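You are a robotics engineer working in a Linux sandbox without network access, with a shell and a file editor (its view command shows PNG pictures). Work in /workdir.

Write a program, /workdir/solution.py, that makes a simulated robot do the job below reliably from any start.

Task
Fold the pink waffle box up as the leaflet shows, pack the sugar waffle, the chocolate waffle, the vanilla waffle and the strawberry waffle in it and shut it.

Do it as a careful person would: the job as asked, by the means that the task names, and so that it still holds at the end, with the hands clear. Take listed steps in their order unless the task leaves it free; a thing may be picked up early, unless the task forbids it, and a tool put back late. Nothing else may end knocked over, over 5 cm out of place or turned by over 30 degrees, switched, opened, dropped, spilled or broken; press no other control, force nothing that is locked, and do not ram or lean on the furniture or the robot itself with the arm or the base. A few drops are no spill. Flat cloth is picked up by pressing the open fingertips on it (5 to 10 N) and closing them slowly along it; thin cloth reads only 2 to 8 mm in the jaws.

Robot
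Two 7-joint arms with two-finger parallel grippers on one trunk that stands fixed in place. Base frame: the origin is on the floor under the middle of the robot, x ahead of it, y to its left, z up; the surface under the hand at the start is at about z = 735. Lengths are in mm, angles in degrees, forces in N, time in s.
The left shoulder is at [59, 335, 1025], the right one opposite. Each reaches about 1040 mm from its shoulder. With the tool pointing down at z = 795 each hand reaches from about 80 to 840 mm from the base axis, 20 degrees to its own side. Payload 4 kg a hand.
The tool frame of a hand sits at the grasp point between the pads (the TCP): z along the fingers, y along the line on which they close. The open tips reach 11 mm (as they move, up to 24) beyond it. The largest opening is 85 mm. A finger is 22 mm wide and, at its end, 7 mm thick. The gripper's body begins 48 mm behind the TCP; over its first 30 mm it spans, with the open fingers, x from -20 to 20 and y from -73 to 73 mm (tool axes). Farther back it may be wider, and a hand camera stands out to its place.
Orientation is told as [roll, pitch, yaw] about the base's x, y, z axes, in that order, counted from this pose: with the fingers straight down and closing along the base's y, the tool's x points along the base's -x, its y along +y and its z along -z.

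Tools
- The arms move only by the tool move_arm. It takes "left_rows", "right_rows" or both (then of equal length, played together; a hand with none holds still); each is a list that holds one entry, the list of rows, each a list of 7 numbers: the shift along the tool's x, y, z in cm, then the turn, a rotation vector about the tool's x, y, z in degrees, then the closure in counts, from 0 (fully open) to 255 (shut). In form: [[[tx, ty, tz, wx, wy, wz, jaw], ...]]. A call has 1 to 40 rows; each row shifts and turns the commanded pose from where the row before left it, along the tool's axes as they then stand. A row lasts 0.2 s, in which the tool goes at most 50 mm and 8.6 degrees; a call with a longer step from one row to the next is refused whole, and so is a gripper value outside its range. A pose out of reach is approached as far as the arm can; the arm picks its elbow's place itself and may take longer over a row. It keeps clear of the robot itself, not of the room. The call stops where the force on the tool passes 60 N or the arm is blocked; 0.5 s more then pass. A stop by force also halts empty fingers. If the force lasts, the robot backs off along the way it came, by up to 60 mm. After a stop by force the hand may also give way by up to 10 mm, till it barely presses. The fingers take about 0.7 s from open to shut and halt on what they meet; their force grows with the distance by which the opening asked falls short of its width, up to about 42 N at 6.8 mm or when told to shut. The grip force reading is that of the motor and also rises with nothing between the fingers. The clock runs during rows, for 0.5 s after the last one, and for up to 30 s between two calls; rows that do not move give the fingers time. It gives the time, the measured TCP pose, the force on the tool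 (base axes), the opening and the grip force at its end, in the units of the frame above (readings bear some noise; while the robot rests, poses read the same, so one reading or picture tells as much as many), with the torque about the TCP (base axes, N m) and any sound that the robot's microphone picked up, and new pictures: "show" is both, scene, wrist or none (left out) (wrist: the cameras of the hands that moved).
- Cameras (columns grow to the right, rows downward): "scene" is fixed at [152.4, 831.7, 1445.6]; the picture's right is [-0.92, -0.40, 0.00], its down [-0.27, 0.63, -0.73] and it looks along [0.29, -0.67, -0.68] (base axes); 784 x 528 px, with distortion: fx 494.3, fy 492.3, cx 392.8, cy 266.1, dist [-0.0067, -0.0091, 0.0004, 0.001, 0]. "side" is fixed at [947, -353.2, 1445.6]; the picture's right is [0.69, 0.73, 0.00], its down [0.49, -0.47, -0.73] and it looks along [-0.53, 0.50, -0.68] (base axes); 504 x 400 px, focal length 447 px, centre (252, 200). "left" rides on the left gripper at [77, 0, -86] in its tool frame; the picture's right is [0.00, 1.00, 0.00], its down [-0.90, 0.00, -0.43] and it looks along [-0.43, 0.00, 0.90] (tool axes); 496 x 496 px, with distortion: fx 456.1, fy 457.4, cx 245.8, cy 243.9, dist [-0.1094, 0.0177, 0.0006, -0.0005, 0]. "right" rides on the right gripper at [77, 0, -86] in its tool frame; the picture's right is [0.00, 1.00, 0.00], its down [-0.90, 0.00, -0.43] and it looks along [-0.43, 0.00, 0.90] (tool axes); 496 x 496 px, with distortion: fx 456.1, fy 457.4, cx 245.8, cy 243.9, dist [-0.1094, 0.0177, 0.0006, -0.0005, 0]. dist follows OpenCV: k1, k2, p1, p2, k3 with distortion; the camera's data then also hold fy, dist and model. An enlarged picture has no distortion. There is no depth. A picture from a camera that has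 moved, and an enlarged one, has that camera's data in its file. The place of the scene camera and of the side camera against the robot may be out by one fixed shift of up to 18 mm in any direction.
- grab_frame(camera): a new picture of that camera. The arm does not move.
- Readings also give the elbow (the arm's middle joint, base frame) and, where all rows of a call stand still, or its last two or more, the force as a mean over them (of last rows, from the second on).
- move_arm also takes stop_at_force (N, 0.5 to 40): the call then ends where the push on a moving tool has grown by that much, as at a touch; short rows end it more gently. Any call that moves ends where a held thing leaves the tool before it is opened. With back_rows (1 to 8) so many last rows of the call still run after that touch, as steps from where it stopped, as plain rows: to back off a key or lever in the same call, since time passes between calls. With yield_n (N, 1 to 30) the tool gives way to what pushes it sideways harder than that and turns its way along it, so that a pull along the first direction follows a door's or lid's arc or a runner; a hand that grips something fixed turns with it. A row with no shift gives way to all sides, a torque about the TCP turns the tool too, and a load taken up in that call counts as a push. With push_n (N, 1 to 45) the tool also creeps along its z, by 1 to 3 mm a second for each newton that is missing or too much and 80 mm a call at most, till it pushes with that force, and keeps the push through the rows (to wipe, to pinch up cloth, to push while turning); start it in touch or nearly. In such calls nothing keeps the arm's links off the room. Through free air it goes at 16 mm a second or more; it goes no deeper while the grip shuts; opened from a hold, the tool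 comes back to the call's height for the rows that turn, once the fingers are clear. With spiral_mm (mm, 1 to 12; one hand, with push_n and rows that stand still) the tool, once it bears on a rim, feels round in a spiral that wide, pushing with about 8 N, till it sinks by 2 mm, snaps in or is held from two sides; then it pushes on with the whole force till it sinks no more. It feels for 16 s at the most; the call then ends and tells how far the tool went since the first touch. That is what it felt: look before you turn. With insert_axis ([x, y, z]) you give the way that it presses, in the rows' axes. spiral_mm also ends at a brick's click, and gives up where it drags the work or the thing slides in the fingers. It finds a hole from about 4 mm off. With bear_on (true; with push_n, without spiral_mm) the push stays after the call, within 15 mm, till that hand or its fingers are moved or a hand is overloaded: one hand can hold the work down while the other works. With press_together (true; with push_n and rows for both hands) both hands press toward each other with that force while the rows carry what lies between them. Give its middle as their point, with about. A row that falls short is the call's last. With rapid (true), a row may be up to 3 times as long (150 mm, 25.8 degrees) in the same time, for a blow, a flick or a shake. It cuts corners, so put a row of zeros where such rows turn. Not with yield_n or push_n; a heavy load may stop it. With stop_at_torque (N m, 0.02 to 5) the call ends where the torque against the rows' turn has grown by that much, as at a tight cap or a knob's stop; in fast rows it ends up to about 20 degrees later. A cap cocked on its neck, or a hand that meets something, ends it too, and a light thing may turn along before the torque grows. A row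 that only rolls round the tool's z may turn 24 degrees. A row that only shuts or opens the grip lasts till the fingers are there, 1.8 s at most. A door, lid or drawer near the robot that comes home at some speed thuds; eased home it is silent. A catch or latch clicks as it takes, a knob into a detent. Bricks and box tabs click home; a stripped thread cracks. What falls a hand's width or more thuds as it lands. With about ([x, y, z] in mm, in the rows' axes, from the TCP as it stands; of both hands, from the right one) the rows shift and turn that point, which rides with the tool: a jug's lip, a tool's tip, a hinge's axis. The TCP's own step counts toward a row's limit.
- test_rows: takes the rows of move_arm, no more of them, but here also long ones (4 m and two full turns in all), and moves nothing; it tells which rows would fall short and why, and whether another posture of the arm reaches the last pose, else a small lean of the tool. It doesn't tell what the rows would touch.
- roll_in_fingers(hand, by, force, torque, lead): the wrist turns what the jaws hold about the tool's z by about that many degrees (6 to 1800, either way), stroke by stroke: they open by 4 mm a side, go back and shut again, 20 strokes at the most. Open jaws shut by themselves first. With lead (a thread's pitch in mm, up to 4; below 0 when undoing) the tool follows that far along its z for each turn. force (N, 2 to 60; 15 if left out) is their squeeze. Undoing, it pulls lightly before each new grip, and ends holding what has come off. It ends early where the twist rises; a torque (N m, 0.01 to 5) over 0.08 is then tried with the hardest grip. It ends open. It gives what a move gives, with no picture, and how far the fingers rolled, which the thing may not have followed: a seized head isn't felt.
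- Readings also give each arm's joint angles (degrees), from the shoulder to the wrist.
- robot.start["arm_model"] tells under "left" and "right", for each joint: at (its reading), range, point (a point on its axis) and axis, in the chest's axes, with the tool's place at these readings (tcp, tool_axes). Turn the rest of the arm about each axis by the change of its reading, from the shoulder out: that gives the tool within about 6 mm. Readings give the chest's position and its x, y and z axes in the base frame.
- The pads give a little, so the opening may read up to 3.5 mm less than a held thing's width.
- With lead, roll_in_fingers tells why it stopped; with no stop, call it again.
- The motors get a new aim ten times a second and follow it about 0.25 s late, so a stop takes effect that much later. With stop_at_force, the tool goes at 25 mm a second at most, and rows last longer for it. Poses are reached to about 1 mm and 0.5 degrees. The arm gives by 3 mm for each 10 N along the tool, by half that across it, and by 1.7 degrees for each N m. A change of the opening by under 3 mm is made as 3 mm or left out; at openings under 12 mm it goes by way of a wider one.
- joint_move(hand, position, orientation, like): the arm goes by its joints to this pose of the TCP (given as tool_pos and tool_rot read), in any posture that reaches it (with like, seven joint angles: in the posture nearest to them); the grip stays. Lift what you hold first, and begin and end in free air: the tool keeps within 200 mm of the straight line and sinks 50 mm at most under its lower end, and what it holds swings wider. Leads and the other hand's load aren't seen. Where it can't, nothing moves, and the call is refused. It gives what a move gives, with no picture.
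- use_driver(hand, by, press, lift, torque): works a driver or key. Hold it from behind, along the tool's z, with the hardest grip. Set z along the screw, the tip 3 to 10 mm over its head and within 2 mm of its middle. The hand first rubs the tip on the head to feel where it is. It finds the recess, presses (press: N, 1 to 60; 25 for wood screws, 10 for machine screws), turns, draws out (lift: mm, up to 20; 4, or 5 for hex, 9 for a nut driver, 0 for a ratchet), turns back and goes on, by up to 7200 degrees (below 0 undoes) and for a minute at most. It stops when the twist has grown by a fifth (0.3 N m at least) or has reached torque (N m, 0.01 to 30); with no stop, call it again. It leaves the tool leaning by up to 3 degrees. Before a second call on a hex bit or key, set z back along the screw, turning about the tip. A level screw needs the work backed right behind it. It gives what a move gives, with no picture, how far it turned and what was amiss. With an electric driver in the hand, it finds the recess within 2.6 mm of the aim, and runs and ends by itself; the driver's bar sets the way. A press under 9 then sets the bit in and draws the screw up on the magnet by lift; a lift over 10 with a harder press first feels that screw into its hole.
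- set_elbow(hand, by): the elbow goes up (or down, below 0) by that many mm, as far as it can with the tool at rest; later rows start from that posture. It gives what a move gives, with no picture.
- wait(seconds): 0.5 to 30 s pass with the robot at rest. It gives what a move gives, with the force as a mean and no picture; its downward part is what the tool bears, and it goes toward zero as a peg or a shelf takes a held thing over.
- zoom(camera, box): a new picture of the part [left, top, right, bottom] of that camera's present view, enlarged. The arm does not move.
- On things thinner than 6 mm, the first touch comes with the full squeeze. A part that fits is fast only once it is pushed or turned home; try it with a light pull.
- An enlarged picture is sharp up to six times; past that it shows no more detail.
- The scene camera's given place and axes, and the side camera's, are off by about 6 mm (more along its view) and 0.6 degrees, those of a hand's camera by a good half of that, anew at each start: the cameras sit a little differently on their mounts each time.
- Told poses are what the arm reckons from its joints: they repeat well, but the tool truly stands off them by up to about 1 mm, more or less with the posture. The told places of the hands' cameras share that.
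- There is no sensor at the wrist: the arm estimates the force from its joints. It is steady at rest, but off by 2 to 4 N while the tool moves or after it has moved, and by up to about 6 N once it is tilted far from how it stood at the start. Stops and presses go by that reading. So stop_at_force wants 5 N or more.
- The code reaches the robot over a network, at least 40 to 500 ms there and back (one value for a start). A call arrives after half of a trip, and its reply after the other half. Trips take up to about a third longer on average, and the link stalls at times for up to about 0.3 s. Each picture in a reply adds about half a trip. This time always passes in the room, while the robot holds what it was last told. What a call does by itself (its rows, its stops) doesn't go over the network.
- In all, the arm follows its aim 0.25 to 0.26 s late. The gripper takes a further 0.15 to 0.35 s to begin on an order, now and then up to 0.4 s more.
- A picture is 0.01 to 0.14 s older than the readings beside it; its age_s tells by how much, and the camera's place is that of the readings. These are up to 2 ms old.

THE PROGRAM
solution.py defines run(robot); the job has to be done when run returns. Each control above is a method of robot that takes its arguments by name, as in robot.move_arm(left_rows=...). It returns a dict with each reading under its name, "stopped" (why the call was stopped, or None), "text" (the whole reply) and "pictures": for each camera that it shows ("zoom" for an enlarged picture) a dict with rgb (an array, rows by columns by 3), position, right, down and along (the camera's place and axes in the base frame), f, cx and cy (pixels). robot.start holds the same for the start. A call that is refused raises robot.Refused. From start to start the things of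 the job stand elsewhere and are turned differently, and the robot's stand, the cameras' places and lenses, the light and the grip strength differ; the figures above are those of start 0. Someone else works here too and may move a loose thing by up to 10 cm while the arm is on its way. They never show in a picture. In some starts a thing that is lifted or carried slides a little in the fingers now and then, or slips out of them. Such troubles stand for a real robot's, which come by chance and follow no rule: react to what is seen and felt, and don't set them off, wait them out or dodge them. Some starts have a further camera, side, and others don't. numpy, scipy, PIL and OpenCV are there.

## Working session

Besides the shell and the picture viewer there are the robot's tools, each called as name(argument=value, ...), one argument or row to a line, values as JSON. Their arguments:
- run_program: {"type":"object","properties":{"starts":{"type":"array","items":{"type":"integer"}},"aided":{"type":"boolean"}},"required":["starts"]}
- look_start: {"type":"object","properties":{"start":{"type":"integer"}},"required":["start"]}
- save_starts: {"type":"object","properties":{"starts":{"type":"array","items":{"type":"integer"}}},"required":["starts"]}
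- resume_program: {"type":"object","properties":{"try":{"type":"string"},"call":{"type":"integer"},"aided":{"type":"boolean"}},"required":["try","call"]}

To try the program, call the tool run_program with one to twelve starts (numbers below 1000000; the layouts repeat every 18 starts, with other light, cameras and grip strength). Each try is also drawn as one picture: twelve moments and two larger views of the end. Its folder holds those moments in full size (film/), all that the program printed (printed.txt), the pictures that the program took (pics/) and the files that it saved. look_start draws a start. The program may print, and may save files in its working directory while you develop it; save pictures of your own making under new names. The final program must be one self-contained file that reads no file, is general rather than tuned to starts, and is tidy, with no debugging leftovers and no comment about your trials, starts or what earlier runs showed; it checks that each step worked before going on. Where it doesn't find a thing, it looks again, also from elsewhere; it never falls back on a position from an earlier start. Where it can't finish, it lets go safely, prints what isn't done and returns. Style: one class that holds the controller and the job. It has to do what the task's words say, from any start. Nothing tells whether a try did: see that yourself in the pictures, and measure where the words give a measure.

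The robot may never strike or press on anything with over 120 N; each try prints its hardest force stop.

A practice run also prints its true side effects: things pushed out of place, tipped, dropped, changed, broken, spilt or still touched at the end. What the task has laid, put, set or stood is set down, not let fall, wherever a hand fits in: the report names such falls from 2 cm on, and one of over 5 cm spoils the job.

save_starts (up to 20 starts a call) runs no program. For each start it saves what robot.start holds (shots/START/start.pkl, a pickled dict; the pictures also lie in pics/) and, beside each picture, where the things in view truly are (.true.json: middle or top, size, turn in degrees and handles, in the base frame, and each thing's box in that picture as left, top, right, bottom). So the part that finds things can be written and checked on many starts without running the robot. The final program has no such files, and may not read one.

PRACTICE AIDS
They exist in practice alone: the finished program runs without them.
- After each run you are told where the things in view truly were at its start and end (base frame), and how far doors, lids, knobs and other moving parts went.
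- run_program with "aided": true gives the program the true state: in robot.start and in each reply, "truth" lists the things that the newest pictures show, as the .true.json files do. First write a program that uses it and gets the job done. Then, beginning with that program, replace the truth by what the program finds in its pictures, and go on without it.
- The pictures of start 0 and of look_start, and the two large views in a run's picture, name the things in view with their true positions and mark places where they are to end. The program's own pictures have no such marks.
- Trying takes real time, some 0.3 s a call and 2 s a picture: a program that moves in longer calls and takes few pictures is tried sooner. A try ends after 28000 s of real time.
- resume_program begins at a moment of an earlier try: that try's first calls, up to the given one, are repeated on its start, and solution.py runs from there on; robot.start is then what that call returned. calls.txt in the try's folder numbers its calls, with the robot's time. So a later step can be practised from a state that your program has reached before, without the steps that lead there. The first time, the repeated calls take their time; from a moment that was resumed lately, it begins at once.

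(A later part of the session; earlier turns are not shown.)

View /tmp/a.png

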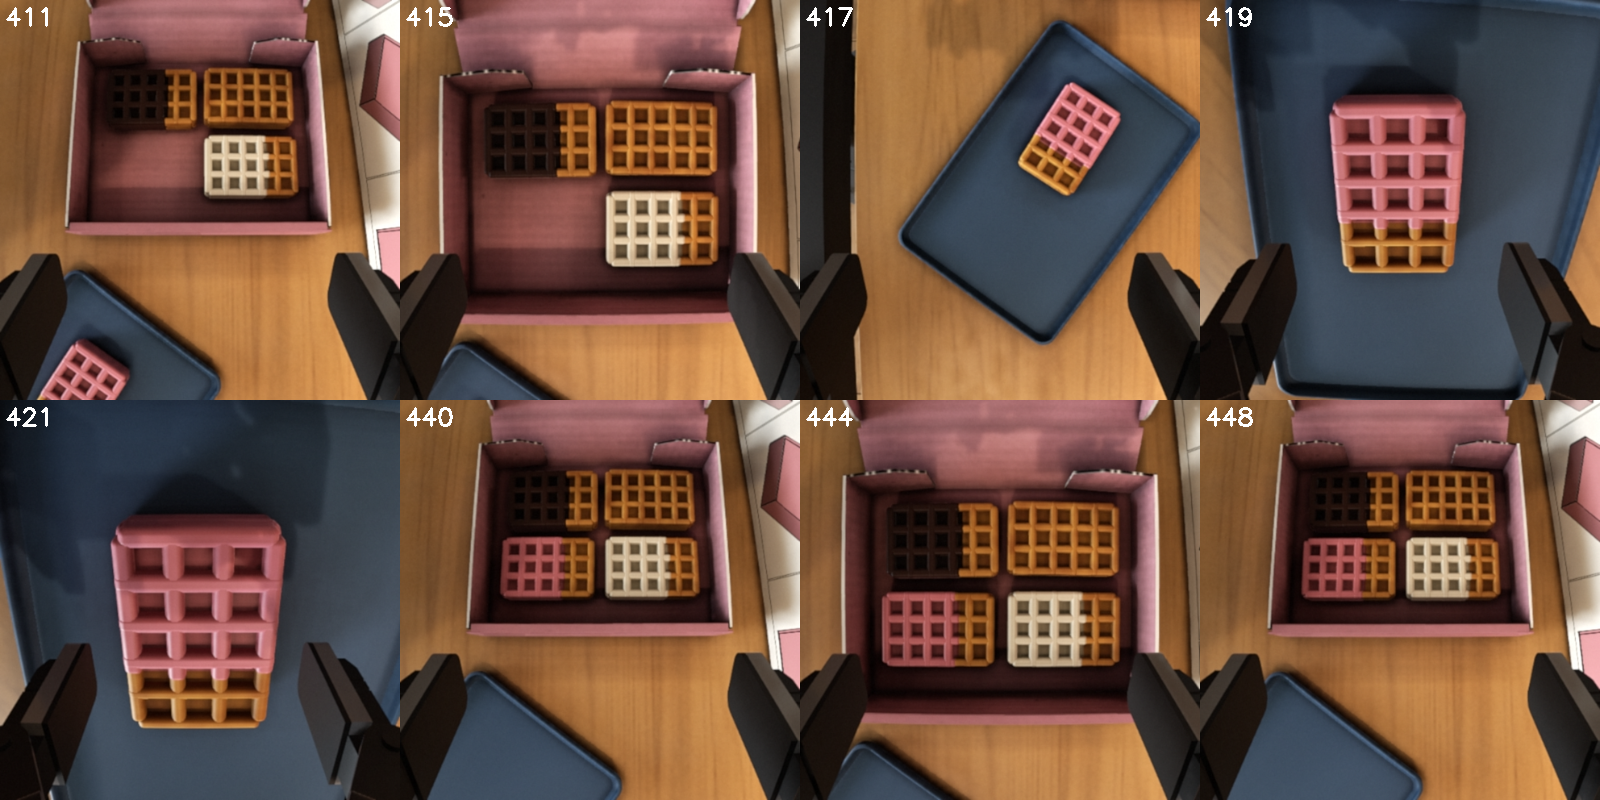

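```bash
cd /workdir; wc -l src/*.py solution.py; cat src/a_head.py src/f_pack.py
```

```text
   256 src/a_head.py
   170 src/b_arm.py
   226 src/c_see.py
   175 src/d_fold.py
   131 src/dev.py
    72 src/e_lid.py
   110 src/f_pack.py
   161 src/g_job.py
    18 src/z_run.py
  1188 solution.py
  2507 total
"""Folds a roll-front waffle box from its flat blank, packs four waffles in it and shuts it.

Box frame: origin on the table under the middle of the box's floor, y from the front wall to the lid,
x across and away from the robot, z up. A pose on the table is (x, y, yaw).
Lengths are in mm, angles in degrees, forces in N.
"""
import re

import cv2
import numpy as np
from scipy.optimize import least_squares
from scipy.spatial.transform import Rotation

LEFT, RIGHT = "left", "right"
ACROSS, UP = np.array([1.0, 0.0, 0.0]), np.array([0.0, 0.0, 1.0])
TOOL_DOWN = np.diag([-1.0, 1.0, -1.0])
TABLE = 735.0

# The arms and their grippers.
FULL_OPENING = 85.0
PAD_HALF_WIDTH, PAD_THICKNESS = 11.0, 6.5
GIVE_SIDEWAYS, GIVE_DOWN = 0.7, 0.6
WRIST_TO_TCP, SHORTEST_REACH, LONGEST_REACH = 309.5, 252.0, 700.0
PRESSING_REACH, PRESSING_MOMENT = 835.0, 25000.0
MIDDLE_YAW = {LEFT: 120.0, RIGHT: -100.0}

# How far the mount of a fixed camera and that of a hand's camera may be off: shifts, then turns.
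MOUNT_DOUBT = (np.array([6.0, 6.0, 8.0, 0.3, 0.3, 0.3]), np.array([1.5, 1.5, 2.0, 0.15, 0.15, 0.15]))

# The card's colour shows this far beyond its edges.
FRINGE = 1.7

# The blank, measured between the middles of its creases.
CARD = 2.0
HALF_X, HALF_Y = 106.3, 85.5
WALL, RIM, INNER = 48.5, 5.7, 45.5
EAR_Y = 82.7
LID, LID_HALF_X, WING, FLAP = 161.5, 102.0, 38.5, 40.0
LID_Y = HALF_Y + WALL


def strip(root, end, length):
    """The outline of a panel with these half widths at its crease and at its end."""
    return np.array([(-root, 0.0), (root, 0.0), (end, length), (-end, length)])


FRONT_EAR = np.array([(1.2, 0.0), (45.6, 0.0), (45.6, 40.0), (35.2, 58.3), (1.2, 58.3)])
BACK_EAR = np.array([(1.2, 0.0), (45.6, 0.0), (45.6, 37.0), (35.6, 54.6), (1.2, 54.6)])
WING_OUTLINE = np.array([(4.5, 0.0), (157.0, 0.0), (139.6, 39.8), (51.5, 39.8), (34.0, 31.0), (19.5, 20.3), (10.0, 10.0)])

# Each panel: the one it hangs on, its crease's place and heading there, and its outline (x along the crease).
PANELS = {
    "floor": (None, (0.0, 0.0), 0.0, strip(HALF_X, HALF_X, 2 * HALF_Y) - (0.0, HALF_Y)),
    "far wall": ("floor", (HALF_X, 0.0), -90.0, strip(EAR_Y, EAR_Y, 47.7)),
    "near wall": ("floor", (-HALF_X, 0.0), 90.0, strip(EAR_Y, EAR_Y, 47.7)),
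    "far front ear": ("far wall", (EAR_Y, 0.0), -90.0, FRONT_EAR * (-1, 1)),
    "far back ear": ("far wall", (-EAR_Y, 0.0), 90.0, BACK_EAR),
    "near front ear": ("near wall", (-EAR_Y, 0.0), 90.0, FRONT_EAR),
    "near back ear": ("near wall", (EAR_Y, 0.0), -90.0, BACK_EAR * (-1, 1)),
    "front wall": ("floor", (0.0, -HALF_Y), 180.0, strip(105.5, 105.5, WALL)),
    "rim": ("front wall", (0.0, WALL), 0.0, strip(102.5, 102.5, RIM)),
    "inner wall": ("rim", (0.0, RIM), 0.0, strip(102.5, 100.3, INNER + 0.5)),
    "back wall": ("floor", (0.0, HALF_Y), 0.0, strip(105.5, 105.5, WALL)),
    "lid": ("back wall", (0.0, WALL), 0.0, strip(LID_HALF_X, LID_HALF_X, LID)),
    "far wing": ("lid", (LID_HALF_X, 0.0), -90.0, WING_OUTLINE * (-1, 1)),
    "near wing": ("lid", (-LID_HALF_X, 0.0), 90.0, WING_OUTLINE),
    "flap": ("lid", (0.0, LID), 0.0, strip(96.3, 85.2, FLAP + 0.7)),
}

# The other things: half sizes, and the leaflet's face from the middle of its foot.
TRAY = np.array([85.0, 125.0, 12.0])
WAFFLE = np.array([42.0, 27.5, 20.0])
POCKET_PITCH = np.array([15.6, 16.3])
LEAFLET_HALF_WIDTH, LEAFLET_SLOPE = 210.0, 0.506

# How the waffles' ridges look: their lightness against the lightest part, their redness and their yellowness.
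FLAVOURS = {"sugar": (0.88, 0.47, 0.8), "chocolate": (0.52, 0.48, 0.34),
            "vanilla": (0.84, 0.12, 0.2), "strawberry": (0.88, 0.56, 0.02)}

# Where each waffle goes in the box, with the fingertips' height: by the front wall the knuckles have to clear the rim.
BEDS = {"sugar": (46.0, 40.0, 12.0), "chocolate": (-46.0, 40.0, 12.0),
        "vanilla": (46.0, -27.0, 16.5), "strawberry": (-46.0, -27.0, 16.5)}
CARRYING_HEIGHT = 70.0
LIGHT_GRIP = (1.5, 6.5)

# Where the box is taken to slide it: hand, place in the box frame, yaw, and the fingertips' height.
HANDLES = {"far wall": (LEFT, HALF_X, 0.0, 90.0, 14.0), "near wall": (LEFT, -HALF_X, 0.0, 90.0, 14.0),
           "front wall": (RIGHT, 0.0, RIM / 2 - HALF_Y, 0.0, 26.0)}

# The outermost places of the hands in each step: hand, fingertips in the box frame, yaw, lean toward +y, opening.
STATIONS = {
    "far wall": [(RIGHT, -70, 0, 2, -90, -20, 85), (LEFT, 176, 0, 0, 0, 0, 70), (LEFT, 110, 0, 14, 90, 0, 45)],
    "near wall": [(RIGHT, 30, 0, 2, -90, -20, 85), (LEFT, -176, 0, 0, 0, 0, 70)],
    "back ears": [(RIGHT, 0, -35, 2, -90, -20, 85), (LEFT, 141, 123, 17, 90, 0, 22), (LEFT, -141, 123, 17, 90, 0, 22)],
    "front ears": [(RIGHT, 141, -123, 17, -90, -12, 22), (RIGHT, -141, -123, 17, -90, 0, 22)],
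    "front wall": [(RIGHT, 0, -206, 0, -90, 0, 60), (RIGHT, 0, -60, 9, 0, 0, 40), (LEFT, 110, 0, 14, 90, 0, 45)],
    "far wing": [(RIGHT, -62, 219, 2, -90, -36, 85), (LEFT, 162, 229, 0, 0, 0, 55), (LEFT, 110, 0, 14, 90, 0, 45)],
    "near wing": [(RIGHT, 25, 219, 2, -90, -36, 85), (LEFT, -162, 229, 0, 0, 0, 55)],
    "flap": [(RIGHT, 0, 195, 2, -90, -36, 85), (LEFT, 0, 356, 0, 270, 0, 70)],
    "back wall": [(LEFT, 102, 208, 52, 90, 50, 30), (LEFT, 102, 73, 77, 90, -40, 0)],
    "packing": [(RIGHT, 46, 40, 12, 0, 0, 58), (RIGHT, -46, -27, 16, 0, 0, 58)],
    "lid": [(LEFT, 0, 348, 45, 180, 33, 76), (LEFT, 0, 55, 26, 180, 33, 76)],
}
# The steps that are best done at one place, with the pose of the box that suits the arms best.
STAGES = [(("far wall", "near wall", "back ears", "front ears", "front wall"), (480.0, 220.0, 0.0)),
          (("far wing", "near wing", "flap", "back wall", "packing", "lid"), (480.0, 50.0, 0.0))]


def sin(angle):
    return np.sin(np.radians(angle))


def cos(angle):
    return np.cos(np.radians(angle))


def turn(axis, angle):
    """The matrix of a turn about an axis."""
    return cv2.Rodrigues(np.radians(angle) * np.asarray(axis, float))[0]


def wrap(angle, period=360.0):
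    return (angle + period / 2) % period - period / 2


def attitude(yaw, lean_x=0.0, lean_y=0.0):
    """Tool axes for fingers that point down, with the wrist leaning toward +x and +y."""
    return turn([-lean_y, lean_x, 0.0], 1.0) @ turn(UP, yaw) @ TOOL_DOWN


def attitude_of(axes):
    """The yaw and the two leans that give these tool axes."""
    back = -axes[:, 2]
    lean = np.degrees(np.arccos(np.clip(back[2], -1, 1))) * back[:2] / max(np.hypot(*back[:2]), 1e-9)
    upright = turn([lean[1], -lean[0], 0.0], 1.0) @ axes @ TOOL_DOWN
    return np.array([np.degrees(np.arctan2(upright[1, 0], upright[0, 0])), *lean])


def tip_reach(opening):
    """How far the fingertips stand beyond the TCP."""
    return 23.7 - 0.94 * (56.96 - np.sqrt(57.15 ** 2 - (opening / 2 - 4.7) ** 2))


def hand_corners(opening):
    """The outermost points of a hand and its camera, in the tool frame."""
    tip, knuckle = tip_reach(opening), opening / 2 + 33.0
    half = np.array([(11, opening / 2 + PAD_THICKNESS, tip), (-11, opening / 2 + PAD_THICKNESS, tip),
                     (20, knuckle, tip - 37), (-20, knuckle, tip - 37), (20, max(knuckle, 62), -45), (-20, max(knuckle, 62), -45),
                     (-55, 20, -104), (99, 17, -85), (78, 47, -140)])
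    return np.vstack([half, half * (1, -1, 1)])


def placed(poses, points):
    """Points of a thing in the base frame, for one pose of it or for an array of poses."""
    x, y, yaw = np.moveaxis(np.asarray(poses, float)[..., None], -2, 0)
    u, v, w = np.asarray(points, float).T
    return np.stack([x + u * cos(yaw) - v * sin(yaw), y + u * sin(yaw) + v * cos(yaw), TABLE + w + 0 * x], -1)


def within(pose, points):
    """Points of the base frame in the frame of a thing."""
    return (points - [pose[0], pose[1], TABLE]) @ turn(UP, pose[2])


def grid(*axes):
    """All combinations of these values, one to a row."""
    return np.stack(np.meshgrid(*axes, indexing="ij"), -1).reshape(-1, len(axes))


def steps(reach, step):
    return np.arange(-(reach // step), reach // step + 1) * step


def panel_frames(angles):
    """The axes and the origin of each panel in the box frame, with the creases at these angles."""
    frames = {None: (np.eye(3), CARD / 2 * UP)}
    for name, (parent, crease, heading, _) in PANELS.items():
        axes, origin = frames[parent]
        frames[name] = axes @ turn(UP, heading) @ turn(ACROSS, angles[name]), origin + axes[:, :2] @ crease
    return np.array([frames[name][0] for name in PANELS]), np.array([frames[name][1] for name in PANELS])


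def folded(angles, panels, points):
    """Points, each given in the frame of its panel, in the box frame."""
    axes, origins = panel_frames(angles)
    return np.einsum("nij,nj->ni", axes[panels], points) + origins[panels]


def edge_points(spacing):
    """Points along the panels' outlines: their panels, places and directions."""
    rows = []
    for panel, (*_, outline) in enumerate(PANELS.values()):
        for start, end in zip(outline, np.roll(outline, -1, 0)):
            length = np.linalg.norm(end - start)
            rows += [(panel, *(start + (end - start) * (i + 0.5) / (length // spacing)), 0.0, *(end - start) / length, 0.0)
                     for i in range(int(length // spacing))]
    rows = np.array(rows)
    return rows[:, 0].astype(int), rows[:, 1:4], rows[:, 4:]


# ---------------------------------------------------------------- pictures

def make_view(camera, picture):
    """A picture without its distortion, with its pixels sorted by colour."""
    lens = np.array([[picture["f"], 0, picture["cx"]], [0, picture.get("fy", picture["f"]), picture["cy"]], [0, 0, 1]], float)
    rgb = cv2.undistort(np.ascontiguousarray(picture["rgb"]), lens, np.array(picture.get("dist", np.zeros(5)), float))
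    red, green, blue = np.moveaxis(cv2.GaussianBlur(rgb.astype(np.float32), (0, 0), 0.8) + 4.0, -1, 0)
    redness, yellowness = np.log(red / green), np.log(green / blue)
    return {"camera": camera, "lens": lens, "rgb": rgb, "redness": redness, "yellowness": yellowness, "light": green,
            "position": np.array(picture["position"], float),
            "axes": np.array([picture["right"], picture["down"], picture["along"]], float),
            "pink": (redness > 0.24) & (yellowness < 0.3) & (red > 40),
            "wood": (redness > 0.18) & (yellowness > 0.36) & (red > 40),
            "blue": (redness < -0.03) & (yellowness < 0.05) & (green > 15) & (green < 90),
            "white": (np.abs(redness) < 0.17) & (yellowness < 0.3) & (green > 95)}


def in_camera(view, mount, points):
    """Points in a camera's axes, given its mount's error: a shift and a rotation vector."""
    return ((points - view["position"]) @ view["axes"].T - mount[:3]) @ turn(mount[3:], 1.0)


def to_pixels(view, points):
    """Where points, given in a camera's axes, show in its picture."""
    depth = np.where(points[..., 2:] > 10.0, points[..., 2:], 1e-3)
    return points[..., :2] / depth * view["lens"].diagonal()[:2] + view["lens"][:2, 2]


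def sample(image, pixels):
    """The picture's values at these pixels, interpolated; zero outside it."""
    flat = np.clip(pixels.reshape(-1, 2), -9, 9999).astype(np.float32)
    flat = np.vstack([flat, np.zeros((1000 - len(flat) % 1000, 2), np.float32)]).reshape(-1, 1000, 2)
    values = cv2.remap(image.astype(np.float32), flat, None, cv2.INTER_LINEAR)
    return values.ravel()[:pixels.size // 2].reshape(pixels.shape[:-1])


def silhouette(view, polygons):
    """The pixels that polygons, given in a camera's axes, cover."""
    mask = np.zeros(view["pink"].shape, np.uint8)
    for polygon in polygons:
        corners = []
        for start, end in zip(polygon, np.roll(polygon, -1, 0)):
            if start[2] > 15.0:
                corners.append(start)
            if (start[2] > 15.0) != (end[2] > 15.0):
                corners.append(start + (end - start) * (15.0 - start[2]) / (end[2] - start[2]))
        if corners:
            cv2.fillPoly(mask, [np.round(to_pixels(view, np.array(corners)) * 8).astype(np.int32)], 1, shift=3)
    return mask


def soften(misses, scale):
    """Residuals whose squares grow slowly beyond this scale, so that false matches count little."""
    return np.sign(misses) * scale * np.sqrt(np.log1p((misses / scale) ** 2))



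    # ---------------------------------------------------------------- packing

    def look_down(self, point, height=190.0):
        """A view from the right hand's camera, straight down on a point."""
        self.travel(RIGHT, np.array([point[0], point[1] - 30.0, TABLE + height]), attitude(-90, 0, -25), FULL_OPENING)
        return self.take(RIGHT)[0]

    def seek_waffle(self, flavour, places):
        """Looks at these places, then all round the tray, till it finds a waffle; gives its pose and its top's height."""
        around = [self.tray[:2] + offset for offset in ((0, 0), (0, 180), (0, -150), (120, 0), (-80, 0))]
        for place in list(places) + around + [self.box[:2]]:
            view = self.look_down(place, 230.0)
            for pose, kind in self.find_waffles(view, place):
                if kind == flavour:
                    self.locate_neighbours([view])
                    on_tray = np.all(np.abs(within(self.tray, placed(pose, [[0, 0, 0]])[0])[:2]) < TRAY[:2])
                    return pose, WAFFLE[2] + (4.0 if on_tray else CARD if self.in_box(pose, 0.0) else 0.0)
        raise RuntimeError(f"the {flavour} waffle is not to be found")

    def in_box(self, pose, size=1.0):
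        """Whether a waffle's corners, or with size 0 its middle, lie within the walls."""
        corners = within(self.box, placed(pose, grid([-1, 1], [-1, 1], [0]) * WAFFLE * size))
        return bool(np.all(np.abs(corners[:, :2]) < (HALF_X, HALF_Y)))

    def waffle_near(self, place, top, leeway):
        """The pose and the flavour of the waffle that the right hand's camera shows this near to a place."""
        for pose, flavour in self.find_waffles(self.take(RIGHT)[0], place, top, reach=90.0):
            if np.linalg.norm(pose[:2] - place[:2]) < leeway:
                return pose, flavour
        raise RuntimeError("the waffle is not where it should be")

    def grip(self):
        """Closes the right hand on a waffle, so that it is held lightly and steadily."""
        place, axes = self.aim[RIGHT]
        opening = 49.5
        for _ in range(6):
            self.move(RIGHT, [(place, axes, 56.0)])
            self.move(RIGHT, [(place, axes, opening)])
            width = self.reading["right_width"]
            self.rest(0.5)
            steady, squeeze = abs(self.reading["right_width"] - width) < 1.0, self.reading["right_gripper_force"]
            if steady and LIGHT_GRIP[0] < squeeze < LIGHT_GRIP[1]:
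                return
            opening += -0.8 if steady and squeeze <= LIGHT_GRIP[0] else 0.5
        raise RuntimeError("the fingers get no hold of the waffle")

    def pick(self, flavour, pose, top):
        """Takes a waffle by its long sides and lifts it; gives how far the fingertips are below its top."""
        def grasp(tips):
            return self.tip_at(np.array([*pose[:2], TABLE + tips]), attitude(-45 + wrap(pose[2] + 45, 180)), 50.0)

        opening, bite = (62.0, 5.5) if self.in_box(pose, 0.0) else (68.0, 10.0)
        self.travel(RIGHT, *grasp(top + 45.0), opening, height=70.0)
        pose, kind = self.waffle_near(pose, top, 25.0)
        if kind != flavour:
            raise RuntimeError(f"the {flavour} waffle is not where it should be")
        self.move(RIGHT, [grasp(top + 20.0), grasp(top + 8.0)])
        self.waffle_near(pose, top, 8.0)
        if not self.move(RIGHT, [grasp(top - bite)], step=4.0, stop_at_force=8.0):
            raise RuntimeError(f"the fingers met something at the {flavour} waffle")
        self.grip()
        self.carrying = True
        if not self.move(RIGHT, [grasp(CARRYING_HEIGHT)], step=20.0):
            raise RuntimeError(f"the {flavour} waffle has slipped")
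        return bite

    def lay(self, flavour, bite):
        """Carries the waffle over its bed, sees how it sits in the fingers by now, and sets it down."""
        x, y, tips = BEDS[flavour]
        for _ in range(2):
            before = self.box
            self.travel(RIGHT, *self.tip_at(self.at(x, y, CARRYING_HEIGHT), self.axes(0), 50.0), height=CARRYING_HEIGHT)
            self.locate_box(self.take())
            if np.linalg.norm(self.box - before) < 6.0:
                break
        pose, _ = self.waffle_near(self.at(x, y, 0), CARRYING_HEIGHT + bite, 25.0)
        swing = wrap(self.box[2] - pose[2], 180.0)
        place, axes = self.aim[RIGHT]
        place = self.at(x, y, 0) + turn(UP, swing) @ (place - [*pose[:2], TABLE])
        axes = turn(UP, swing) @ axes
        down = place + (max(tips, CARD + WAFFLE[2] - bite) - CARRYING_HEIGHT) * UP
        self.move(RIGHT, [(place, axes), (down + 25.0 * UP, axes)], step=20.0)
        self.move(RIGHT, [(down, axes)], step=4.0, stop_at_force=8.0)
        self.move(RIGHT, [(*self.aim[RIGHT], 58.0)])
        self.carrying = False
        self.shift(RIGHT, 70.0 * UP)

    def packed(self):
        """The flavours of the waffles that lie in their beds."""
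        view = self.look_down(self.at(0, 0, 0))
        return {flavour for pose, flavour in self.find_waffles(view, self.box, CARD + WAFFLE[2], reach=130.0)
                if self.in_box(pose) and np.linalg.norm(pose[:2] - self.at(*BEDS[flavour])[:2]) < 15.0}

    def pack(self):
        """Packs the waffles one by one; one that slips or is moved is looked for again."""
        packed, places = self.packed(), []
        for _ in range(10):
            flavour = next((flavour for flavour in BEDS if flavour not in packed), None)
            if flavour is None:
                return
            try:
                self.lay(flavour, self.pick(flavour, *self.seek_waffle(flavour, places)))
                places = []
            except RuntimeError as trouble:
                places = [self.aim[RIGHT][0][:2]]
                self.recover(trouble)
                self.check()
            packed = self.packed()
        raise RuntimeError(f"the {flavour} waffle did not get into the box")
```

```bash
cd /workdir; cat src/e_lid.py src/g_job.py src/z_run.py
```

```text
    def make_wing(self, side):
        middle = LID_Y + 95.0
        self.travel(LEFT, self.at(side * 175, middle, 95), self.axes(0), 55.0, height=70.0)
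        self.hold(RIGHT, -62 if side > 0 else 25, middle - 10, self.axes(-90, 0, -36), against=(0 if side > 0 else 3, 0))
        self.fold_flap(LEFT, (side * LID_HALF_X, middle), (side, 0), WING, 155.0, 0.0, opening=55.0)

    def make_flap(self):
        """Creases the lid's flap only so far that it still springs against the front wall, which keeps the lid shut."""
        self.travel(LEFT, self.at(0, 370, 95), self.axes(270), 70.0, height=70.0)
        self.hold(RIGHT, 0, 195, self.axes(-90, 0, -36), against=(0, 3))
        self.fold_flap(LEFT, (0, LID_Y + LID), (0, 1), FLAP, 103.0, 270.0)

    def raise_back(self):
        """Takes the lid by a wing, close to the back wall, and swings it upright, which creases that wall."""
        self.hold(RIGHT, -22, 5, self.axes(-90, 0, -38), push=22.0)
        axes = self.axes(90, 0, 50)
        place = self.at(LID_HALF_X, LID_Y + 27, 14) - tip_reach(0.0) * axes[:, 2]
        hinge = self.at(0, HALF_Y, CARD / 2)

        def pose(angle, back=0.0):
            swing = turn(self.along(1, 0, 0), angle)
            return hinge + swing @ (place - back * axes[:, 2] - hinge), swing @ axes

        self.travel(LEFT, *pose(0.0, 60.0), 30.0, height=70.0)
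        self.move(LEFT, [pose(0.0), (*pose(0.0), 0.0)] + [pose(0.0)] * 4)
        self.move(LEFT, [pose(a) for a in np.linspace(5, 90, 18)])
        self.rest(8.0)
        self.move(LEFT, [pose(a) for a in np.linspace(85, 50, 6)] + [(*pose(50.0), 30.0)] * 4 + [pose(50.0, 70.0)])

    def lid_pusher(self, angle, gap=0.0):
        """The pose in which the left hand's front finger holds the lid at this angle to the table.

        Up to 90 degrees the back wall swings with the lid. Toward the end the finger comes straight down,
        and the hand's other finger passes behind the back wall, with this gap.
        """
        lean, opening = 33.0, 76.0
        axes = self.axes(180, 0, lean)
        wall, reach = min(angle, 90.0), opening * cos(lean) - 1.0 - gap
        radius = min(140.0, reach / max(-cos(angle), 1e-6))
        contact = np.array([HALF_Y + WALL * cos(wall) + radius * cos(angle) + sin(angle),
                            CARD / 2 + WALL * sin(wall) + radius * sin(angle) - cos(angle)])
        corner = opening / 2 + PAD_THICKNESS * (angle < 180.0 - lean)
        middle = contact + corner * np.array([cos(lean), -sin(lean)])
        return self.at(0, *middle) - tip_reach(opening) * axes[:, 2], axes, opening

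    def flap_pusher(self, lid, slope, radius=28.0):
        """The pose in which the right hand's fingertips hold the flap at this slope, with the lid this far open."""
        lean = 28.0
        axes = self.axes(-90, 0, -lean)
        root = np.array([HALF_Y - LID * cos(lid), CARD / 2 + WALL + LID * sin(lid)])
        contact = root - radius * np.array([cos(slope), sin(slope)]) - [1.0, 0.0]
        middle = contact - PAD_HALF_WIDTH * np.array([cos(lean), sin(lean)])
        return self.at(0, *middle) - tip_reach(FULL_OPENING) * axes[:, 2], axes

    def shut_lid(self):
        """Brings the lid over, tucks its flap in behind the front wall and presses it home."""
        self.hold(RIGHT, 0, -HALF_Y + 1.0, self.axes(-90, 0, -28), push=12.0, level=WALL - 1, height=90.0)
        place, axes, opening = self.lid_pusher(22.0)
        self.travel(LEFT, place + self.along(0, 50, 0), axes, opening, height=190.0)
        self.move(LEFT, [self.lid_pusher(a, 4.0) for a in np.arange(22.0, 123.0, 4.0)])
        self.lift_off(RIGHT)
        self.move(RIGHT, [self.flap_pusher(24.0, 10.0, 75.0)])
        self.move(LEFT, [self.lid_pusher(a, 4.0) for a in np.arange(126.0, 157.0, 3.0)] + [self.lid_pusher(156.0)])
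        self.move(RIGHT, [self.flap_pusher(24.0, slope) for slope in np.arange(10.0, 91.0, 5.0)] + [self.flap_pusher(22.0, 88.0, 27.0)])
        for lid, radius in ((20.0, 30.0), (16.0, 30.0), (13.0, 24.0), (10.0, 16.0)):
            self.move(LEFT, [self.lid_pusher(180.0 - lid)])
            self.move(RIGHT, [self.flap_pusher(lid, 88.0, radius)])
        self.angles["flap"] = 85.0
        self.shift(RIGHT, self.along(0, -70, 30))
        self.move(LEFT, [self.lid_pusher(a) for a in np.arange(172.0, 186.0, 2.0)], stop_at_force=12.0)
        self.rest(6.0)
        self.shift(LEFT, self.along(0, 10, 20), step=5.0)

    # ---------------------------------------------------------------- room

    def clearance(self, points):
        """For each set of points: the least distance to the leaflet's face and to the tray with its waffles."""
        leaflet, tray = within(self.leaflet, points), np.abs(within(self.tray, points))
        gaps = np.maximum(LEAFLET_SLOPE * leaflet[..., 2] - leaflet[..., 0], np.abs(leaflet[..., 1]) - LEAFLET_HALF_WIDTH - 25.0)
        return np.minimum(gaps, np.max(tray - TRAY - (6.0, 6.0, 18.0), -1)).min(-1)

    def margin(self, step, poses):
        """For each pose of the box: the room that the box and the hands have to spare in this step."""
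        margin = self.clearance(placed(poses, self.box_points()))
        for hand, x, y, z, yaw, lean, opening in STATIONS[step]:
            axes = attitude(yaw, 0.0, lean)
            tcp = np.array([x, y, z]) - tip_reach(opening) * axes[:, 2]
            reach = np.linalg.norm(placed(poses, [tcp - WRIST_TO_TCP * axes[:, 2]])[:, 0] - self.shoulder[hand], axis=1)
            room = self.clearance(placed(poses, tcp + hand_corners(opening) @ axes.T))
            lever = np.linalg.norm((placed(poses, [[x, y, z]])[:, 0] - self.shoulder[hand])[:, :2], axis=1) * (z == CARD)
            margin = np.min([margin, room, reach - SHORTEST_REACH, LONGEST_REACH - reach, PRESSING_REACH - lever], 0)
        return margin

    def best_place(self, step):
        """A pose for the box that suits this step and as many of the next ones as may be, and has a free way to it."""
        stage, ideal = next(stage for stage in STAGES if step in stage[0])
        poses = np.add(ideal, grid(steps(60.0, 4.0), steps(160.0, 8.0), steps(12.0, 3.0)))
        margins = np.minimum.accumulate([self.margin(name, poses) for name in stage[stage.index(step):]])
        served = np.sum(margins > 3.0, 0)
        worth = 100.0 * served + np.minimum(margins[np.maximum(served - 1, 0), np.arange(len(poses))], 20.0)
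        worth -= np.abs(poses - ideal) @ (0.1, 0.05, 0.7)
        points = self.box_points()
        least = min(self.clearance(placed(self.box, points)), 5.0) - 2.0
        for pose in poses[np.argsort(-worth)[:500]]:
            if self.clearance(placed(np.linspace(self.box, pose, 8), points)).min() > least:
                return pose
        raise RuntimeError(f"there is no room for the {step}")

    def make_room(self, step):
        """Slides the box to a better place if this step can't be done well where it lies."""
        walls = ["front wall"] if self.angles["back wall"] > 20.0 else [wall for wall in HANDLES if self.angles[wall] > 60.0]
        ideal = next(ideal for stage, ideal in STAGES if step in stage)
        for _ in range(2 if walls else 0):
            margin = self.margin(step, self.box[None])[0]
            askew = abs(self.box[2]) > 15.0 or self.box[0] < ideal[0] - 40.0
            if margin > 10.0 and not askew:
                return
            goal = self.best_place(step)
            no_better = margin > self.margin(step, goal[None])[0] - 6.0
            if no_better and (not askew or np.all(np.abs(goal - self.box) < (12.0, 25.0, 4.0))):
                return
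            if HANDLES[walls[0]][0] == LEFT:
                self.travel(RIGHT, np.array([goal[0] - 20.0, min(goal[1], self.box[1]) - 200.0, TABLE + 190.0]), attitude(-90, 0, -35))
            self.drag(walls[0], goal)
            self.check()

    # ---------------------------------------------------------------- the job

    def let_go(self):
        """Frees both hands from whatever they do; a waffle that is still held is set down first."""
        if self.carrying and self.reading["right_gripper_force"] > LIGHT_GRIP[0] / 2:
            self.shift(RIGHT, (TABLE + 10.0 + tip_reach(50.0) - self.aim[RIGHT][0][2]) * UP, step=5.0, stop_at_force=8.0)
        self.carrying = False
        for hand in (LEFT, RIGHT):
            if hand in self.relief:
                self.lift_off(hand)
            self.aim[hand] = self.pose(hand)
            self.move(hand, [(*self.aim[hand], min(FULL_OPENING, self.reading[hand + "_width"] + 12.0))])
            self.shift(hand, max(0.0, TABLE + 110.0 - self.aim[hand][0][2]) * UP)

    def stand_back(self):
        """Takes the hands off the box, to where their cameras look down on its body and on its lid."""
        for hand in list(self.relief):
            self.lift_off(hand)
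        ways = [(LEFT, self.at(0, 230, 250), self.axes(90, 0, 25)), (RIGHT, self.at(0, -120, 235), self.axes(-90, 0, -35))]
        for hand, *pose in ways[::-1] if within(self.box, self.aim[RIGHT][0])[1] > 50.0 else ways:
            self.travel(hand, *pose, FULL_OPENING)

    def recover(self, trouble):
        """Gets both arms free and into their usual postures after a step has gone wrong."""
        print(f"Trying again: {trouble}.")
        self.let_go()
        self.stand_back()
        for hand in (LEFT, RIGHT):
            self.swing_to(hand, *self.aim[hand])

    def check(self, expected=()):
        """Looks at the box; tells whether these creases stand within their ranges (least, usual, most)."""
        expected = dict(expected)
        self.angles.update({crease: usual for crease, (_, usual, _) in expected.items()})
        for _ in range(3):
            before = self.box
            self.stand_back()
            views = self.take()
            if self.locate_box(views, list(expected)) and np.linalg.norm(self.box - before) < 60.0:
                self.locate_neighbours(views)
                return all(least <= self.angles[crease] <= most for crease, (least, _, most) in expected.items())
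        raise RuntimeError("the box is not to be made out")

    def look_round(self, aside):
        """Views of the blank from all sides, and of the tray and the leaflet beside it."""
        y = min(self.box[1] - 380.0, self.aim[LEFT][0][1] - 260.0) - aside
        self.swing_to(RIGHT, np.array([340.0, y, TABLE + 360.0]), attitude(-10.0))
        self.swing_to(LEFT, self.at(0, 90, 320), attitude(15.0))
        views = self.take(LEFT, RIGHT)
        for x, y, yaw in ((40, 200, 180), (0, 120, 265)):
            self.travel(LEFT, self.at(x, y, 320), attitude(yaw))
            views += self.take(LEFT)
        self.stand_back()
        views += self.take()
        self.travel(RIGHT, self.at(0, -100, 260), attitude(-170.0, 0.0, -20.0))
        return views + self.take(RIGHT)

    def survey(self):
        """Finds the blank, with its lid toward the left, the tray and the leaflet, and trues the cameras on the blank."""
        views = [make_view(*item) for item in self.robot.start["pictures"].items()]
        for aside in (0.0, 80.0, 160.0):
            self.box, _ = self.search(views, "pink", self.patch(views, "pink", 300.0), 170.0, 72.0, self.box_points(), step=18.0)
            self.fit_box(views, reaches=(25.0, 12.0))
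            try:
                views += self.look_round(aside)
                self.true_cameras(views)
                self.locate_neighbours(views)
                if max(map(self.on_table_colour, views)) < 0.06 and self.tray is not None and self.leaflet is not None:
                    return
            except RuntimeError as trouble:
                print(f"Looking again: {trouble}.")
            self.mounts = {camera: np.zeros(6) for camera in self.mounts}
            self.tray = self.leaflet = None
            views = self.take()
        raise RuntimeError("the blank, the tray and the leaflet were not all found")

    def fold(self, step, action, expected):
        """Does a step till the box shows its result."""
        for _ in range(4):
            try:
                self.make_room(step)
                action()
                if self.check(expected):
                    return
            except RuntimeError as trouble:
                self.recover(trouble)
                self.check(expected)
        raise RuntimeError(f"the {step} would not fold")

    def plan(self):
        """The steps of the job: their names, what does them, and the angles at which they leave their creases."""
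        square, ear, wing, rolled = (78.0, 88.0, 110.0), (55.0, 88.0, 130.0), (80.0, 90.0, 110.0), (60.0, 90.0, 120.0)
        walls = [("far wall", lambda: self.make_wall(1), {"far wall": square}),
                 ("near wall", lambda: self.make_wall(-1), {"near wall": square})]
        if self.margin("far wall", self.box[None]) < min(0.0, self.margin("near wall", self.box[None])):
            walls.reverse()
        return walls + [
            ("back ears", lambda: self.make_ears(1), {"far back ear": ear, "near back ear": ear}),
            ("front ears", lambda: self.make_ears(-1), {"far front ear": ear, "near front ear": ear}),
            ("front wall", self.make_front, {"front wall": (82.0, 90.0, 98.0), "rim": rolled, "inner wall": rolled}),
            ("far wing", lambda: self.make_wing(1), {"far wing": wing}),
            ("near wing", lambda: self.make_wing(-1), {"near wing": wing}),
            ("flap", self.make_flap, {"flap": (45.0, 60.0, 100.0)}),
            ("back wall", self.raise_back, {"back wall": (25.0, 38.0, 70.0)}),
            ("packing", self.pack, {}),
            ("lid", self.shut_lid, {"back wall": (84.0, 88.0, 98.0), "lid": (84.0, 93.0, 130.0)}),
        ]

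    def work(self):
        """Does the job; where it can't be finished, lets go and tells what is left to do."""
        undone = ["whole job"]
        try:
            self.survey()
            plan = self.plan()
            for index, step in enumerate(plan):
                undone = [name for name, *_ in plan[index:]]
                self.fold(*step)
            print("The box is folded, packed and shut.")
        except (RuntimeError, self.robot.Refused) as trouble:
            print(f"Giving up: {trouble}. Not done: {', '.join(undone)}.")
            self.let_go()


def run(robot):
    WaffleBoxJob(robot).work()
```

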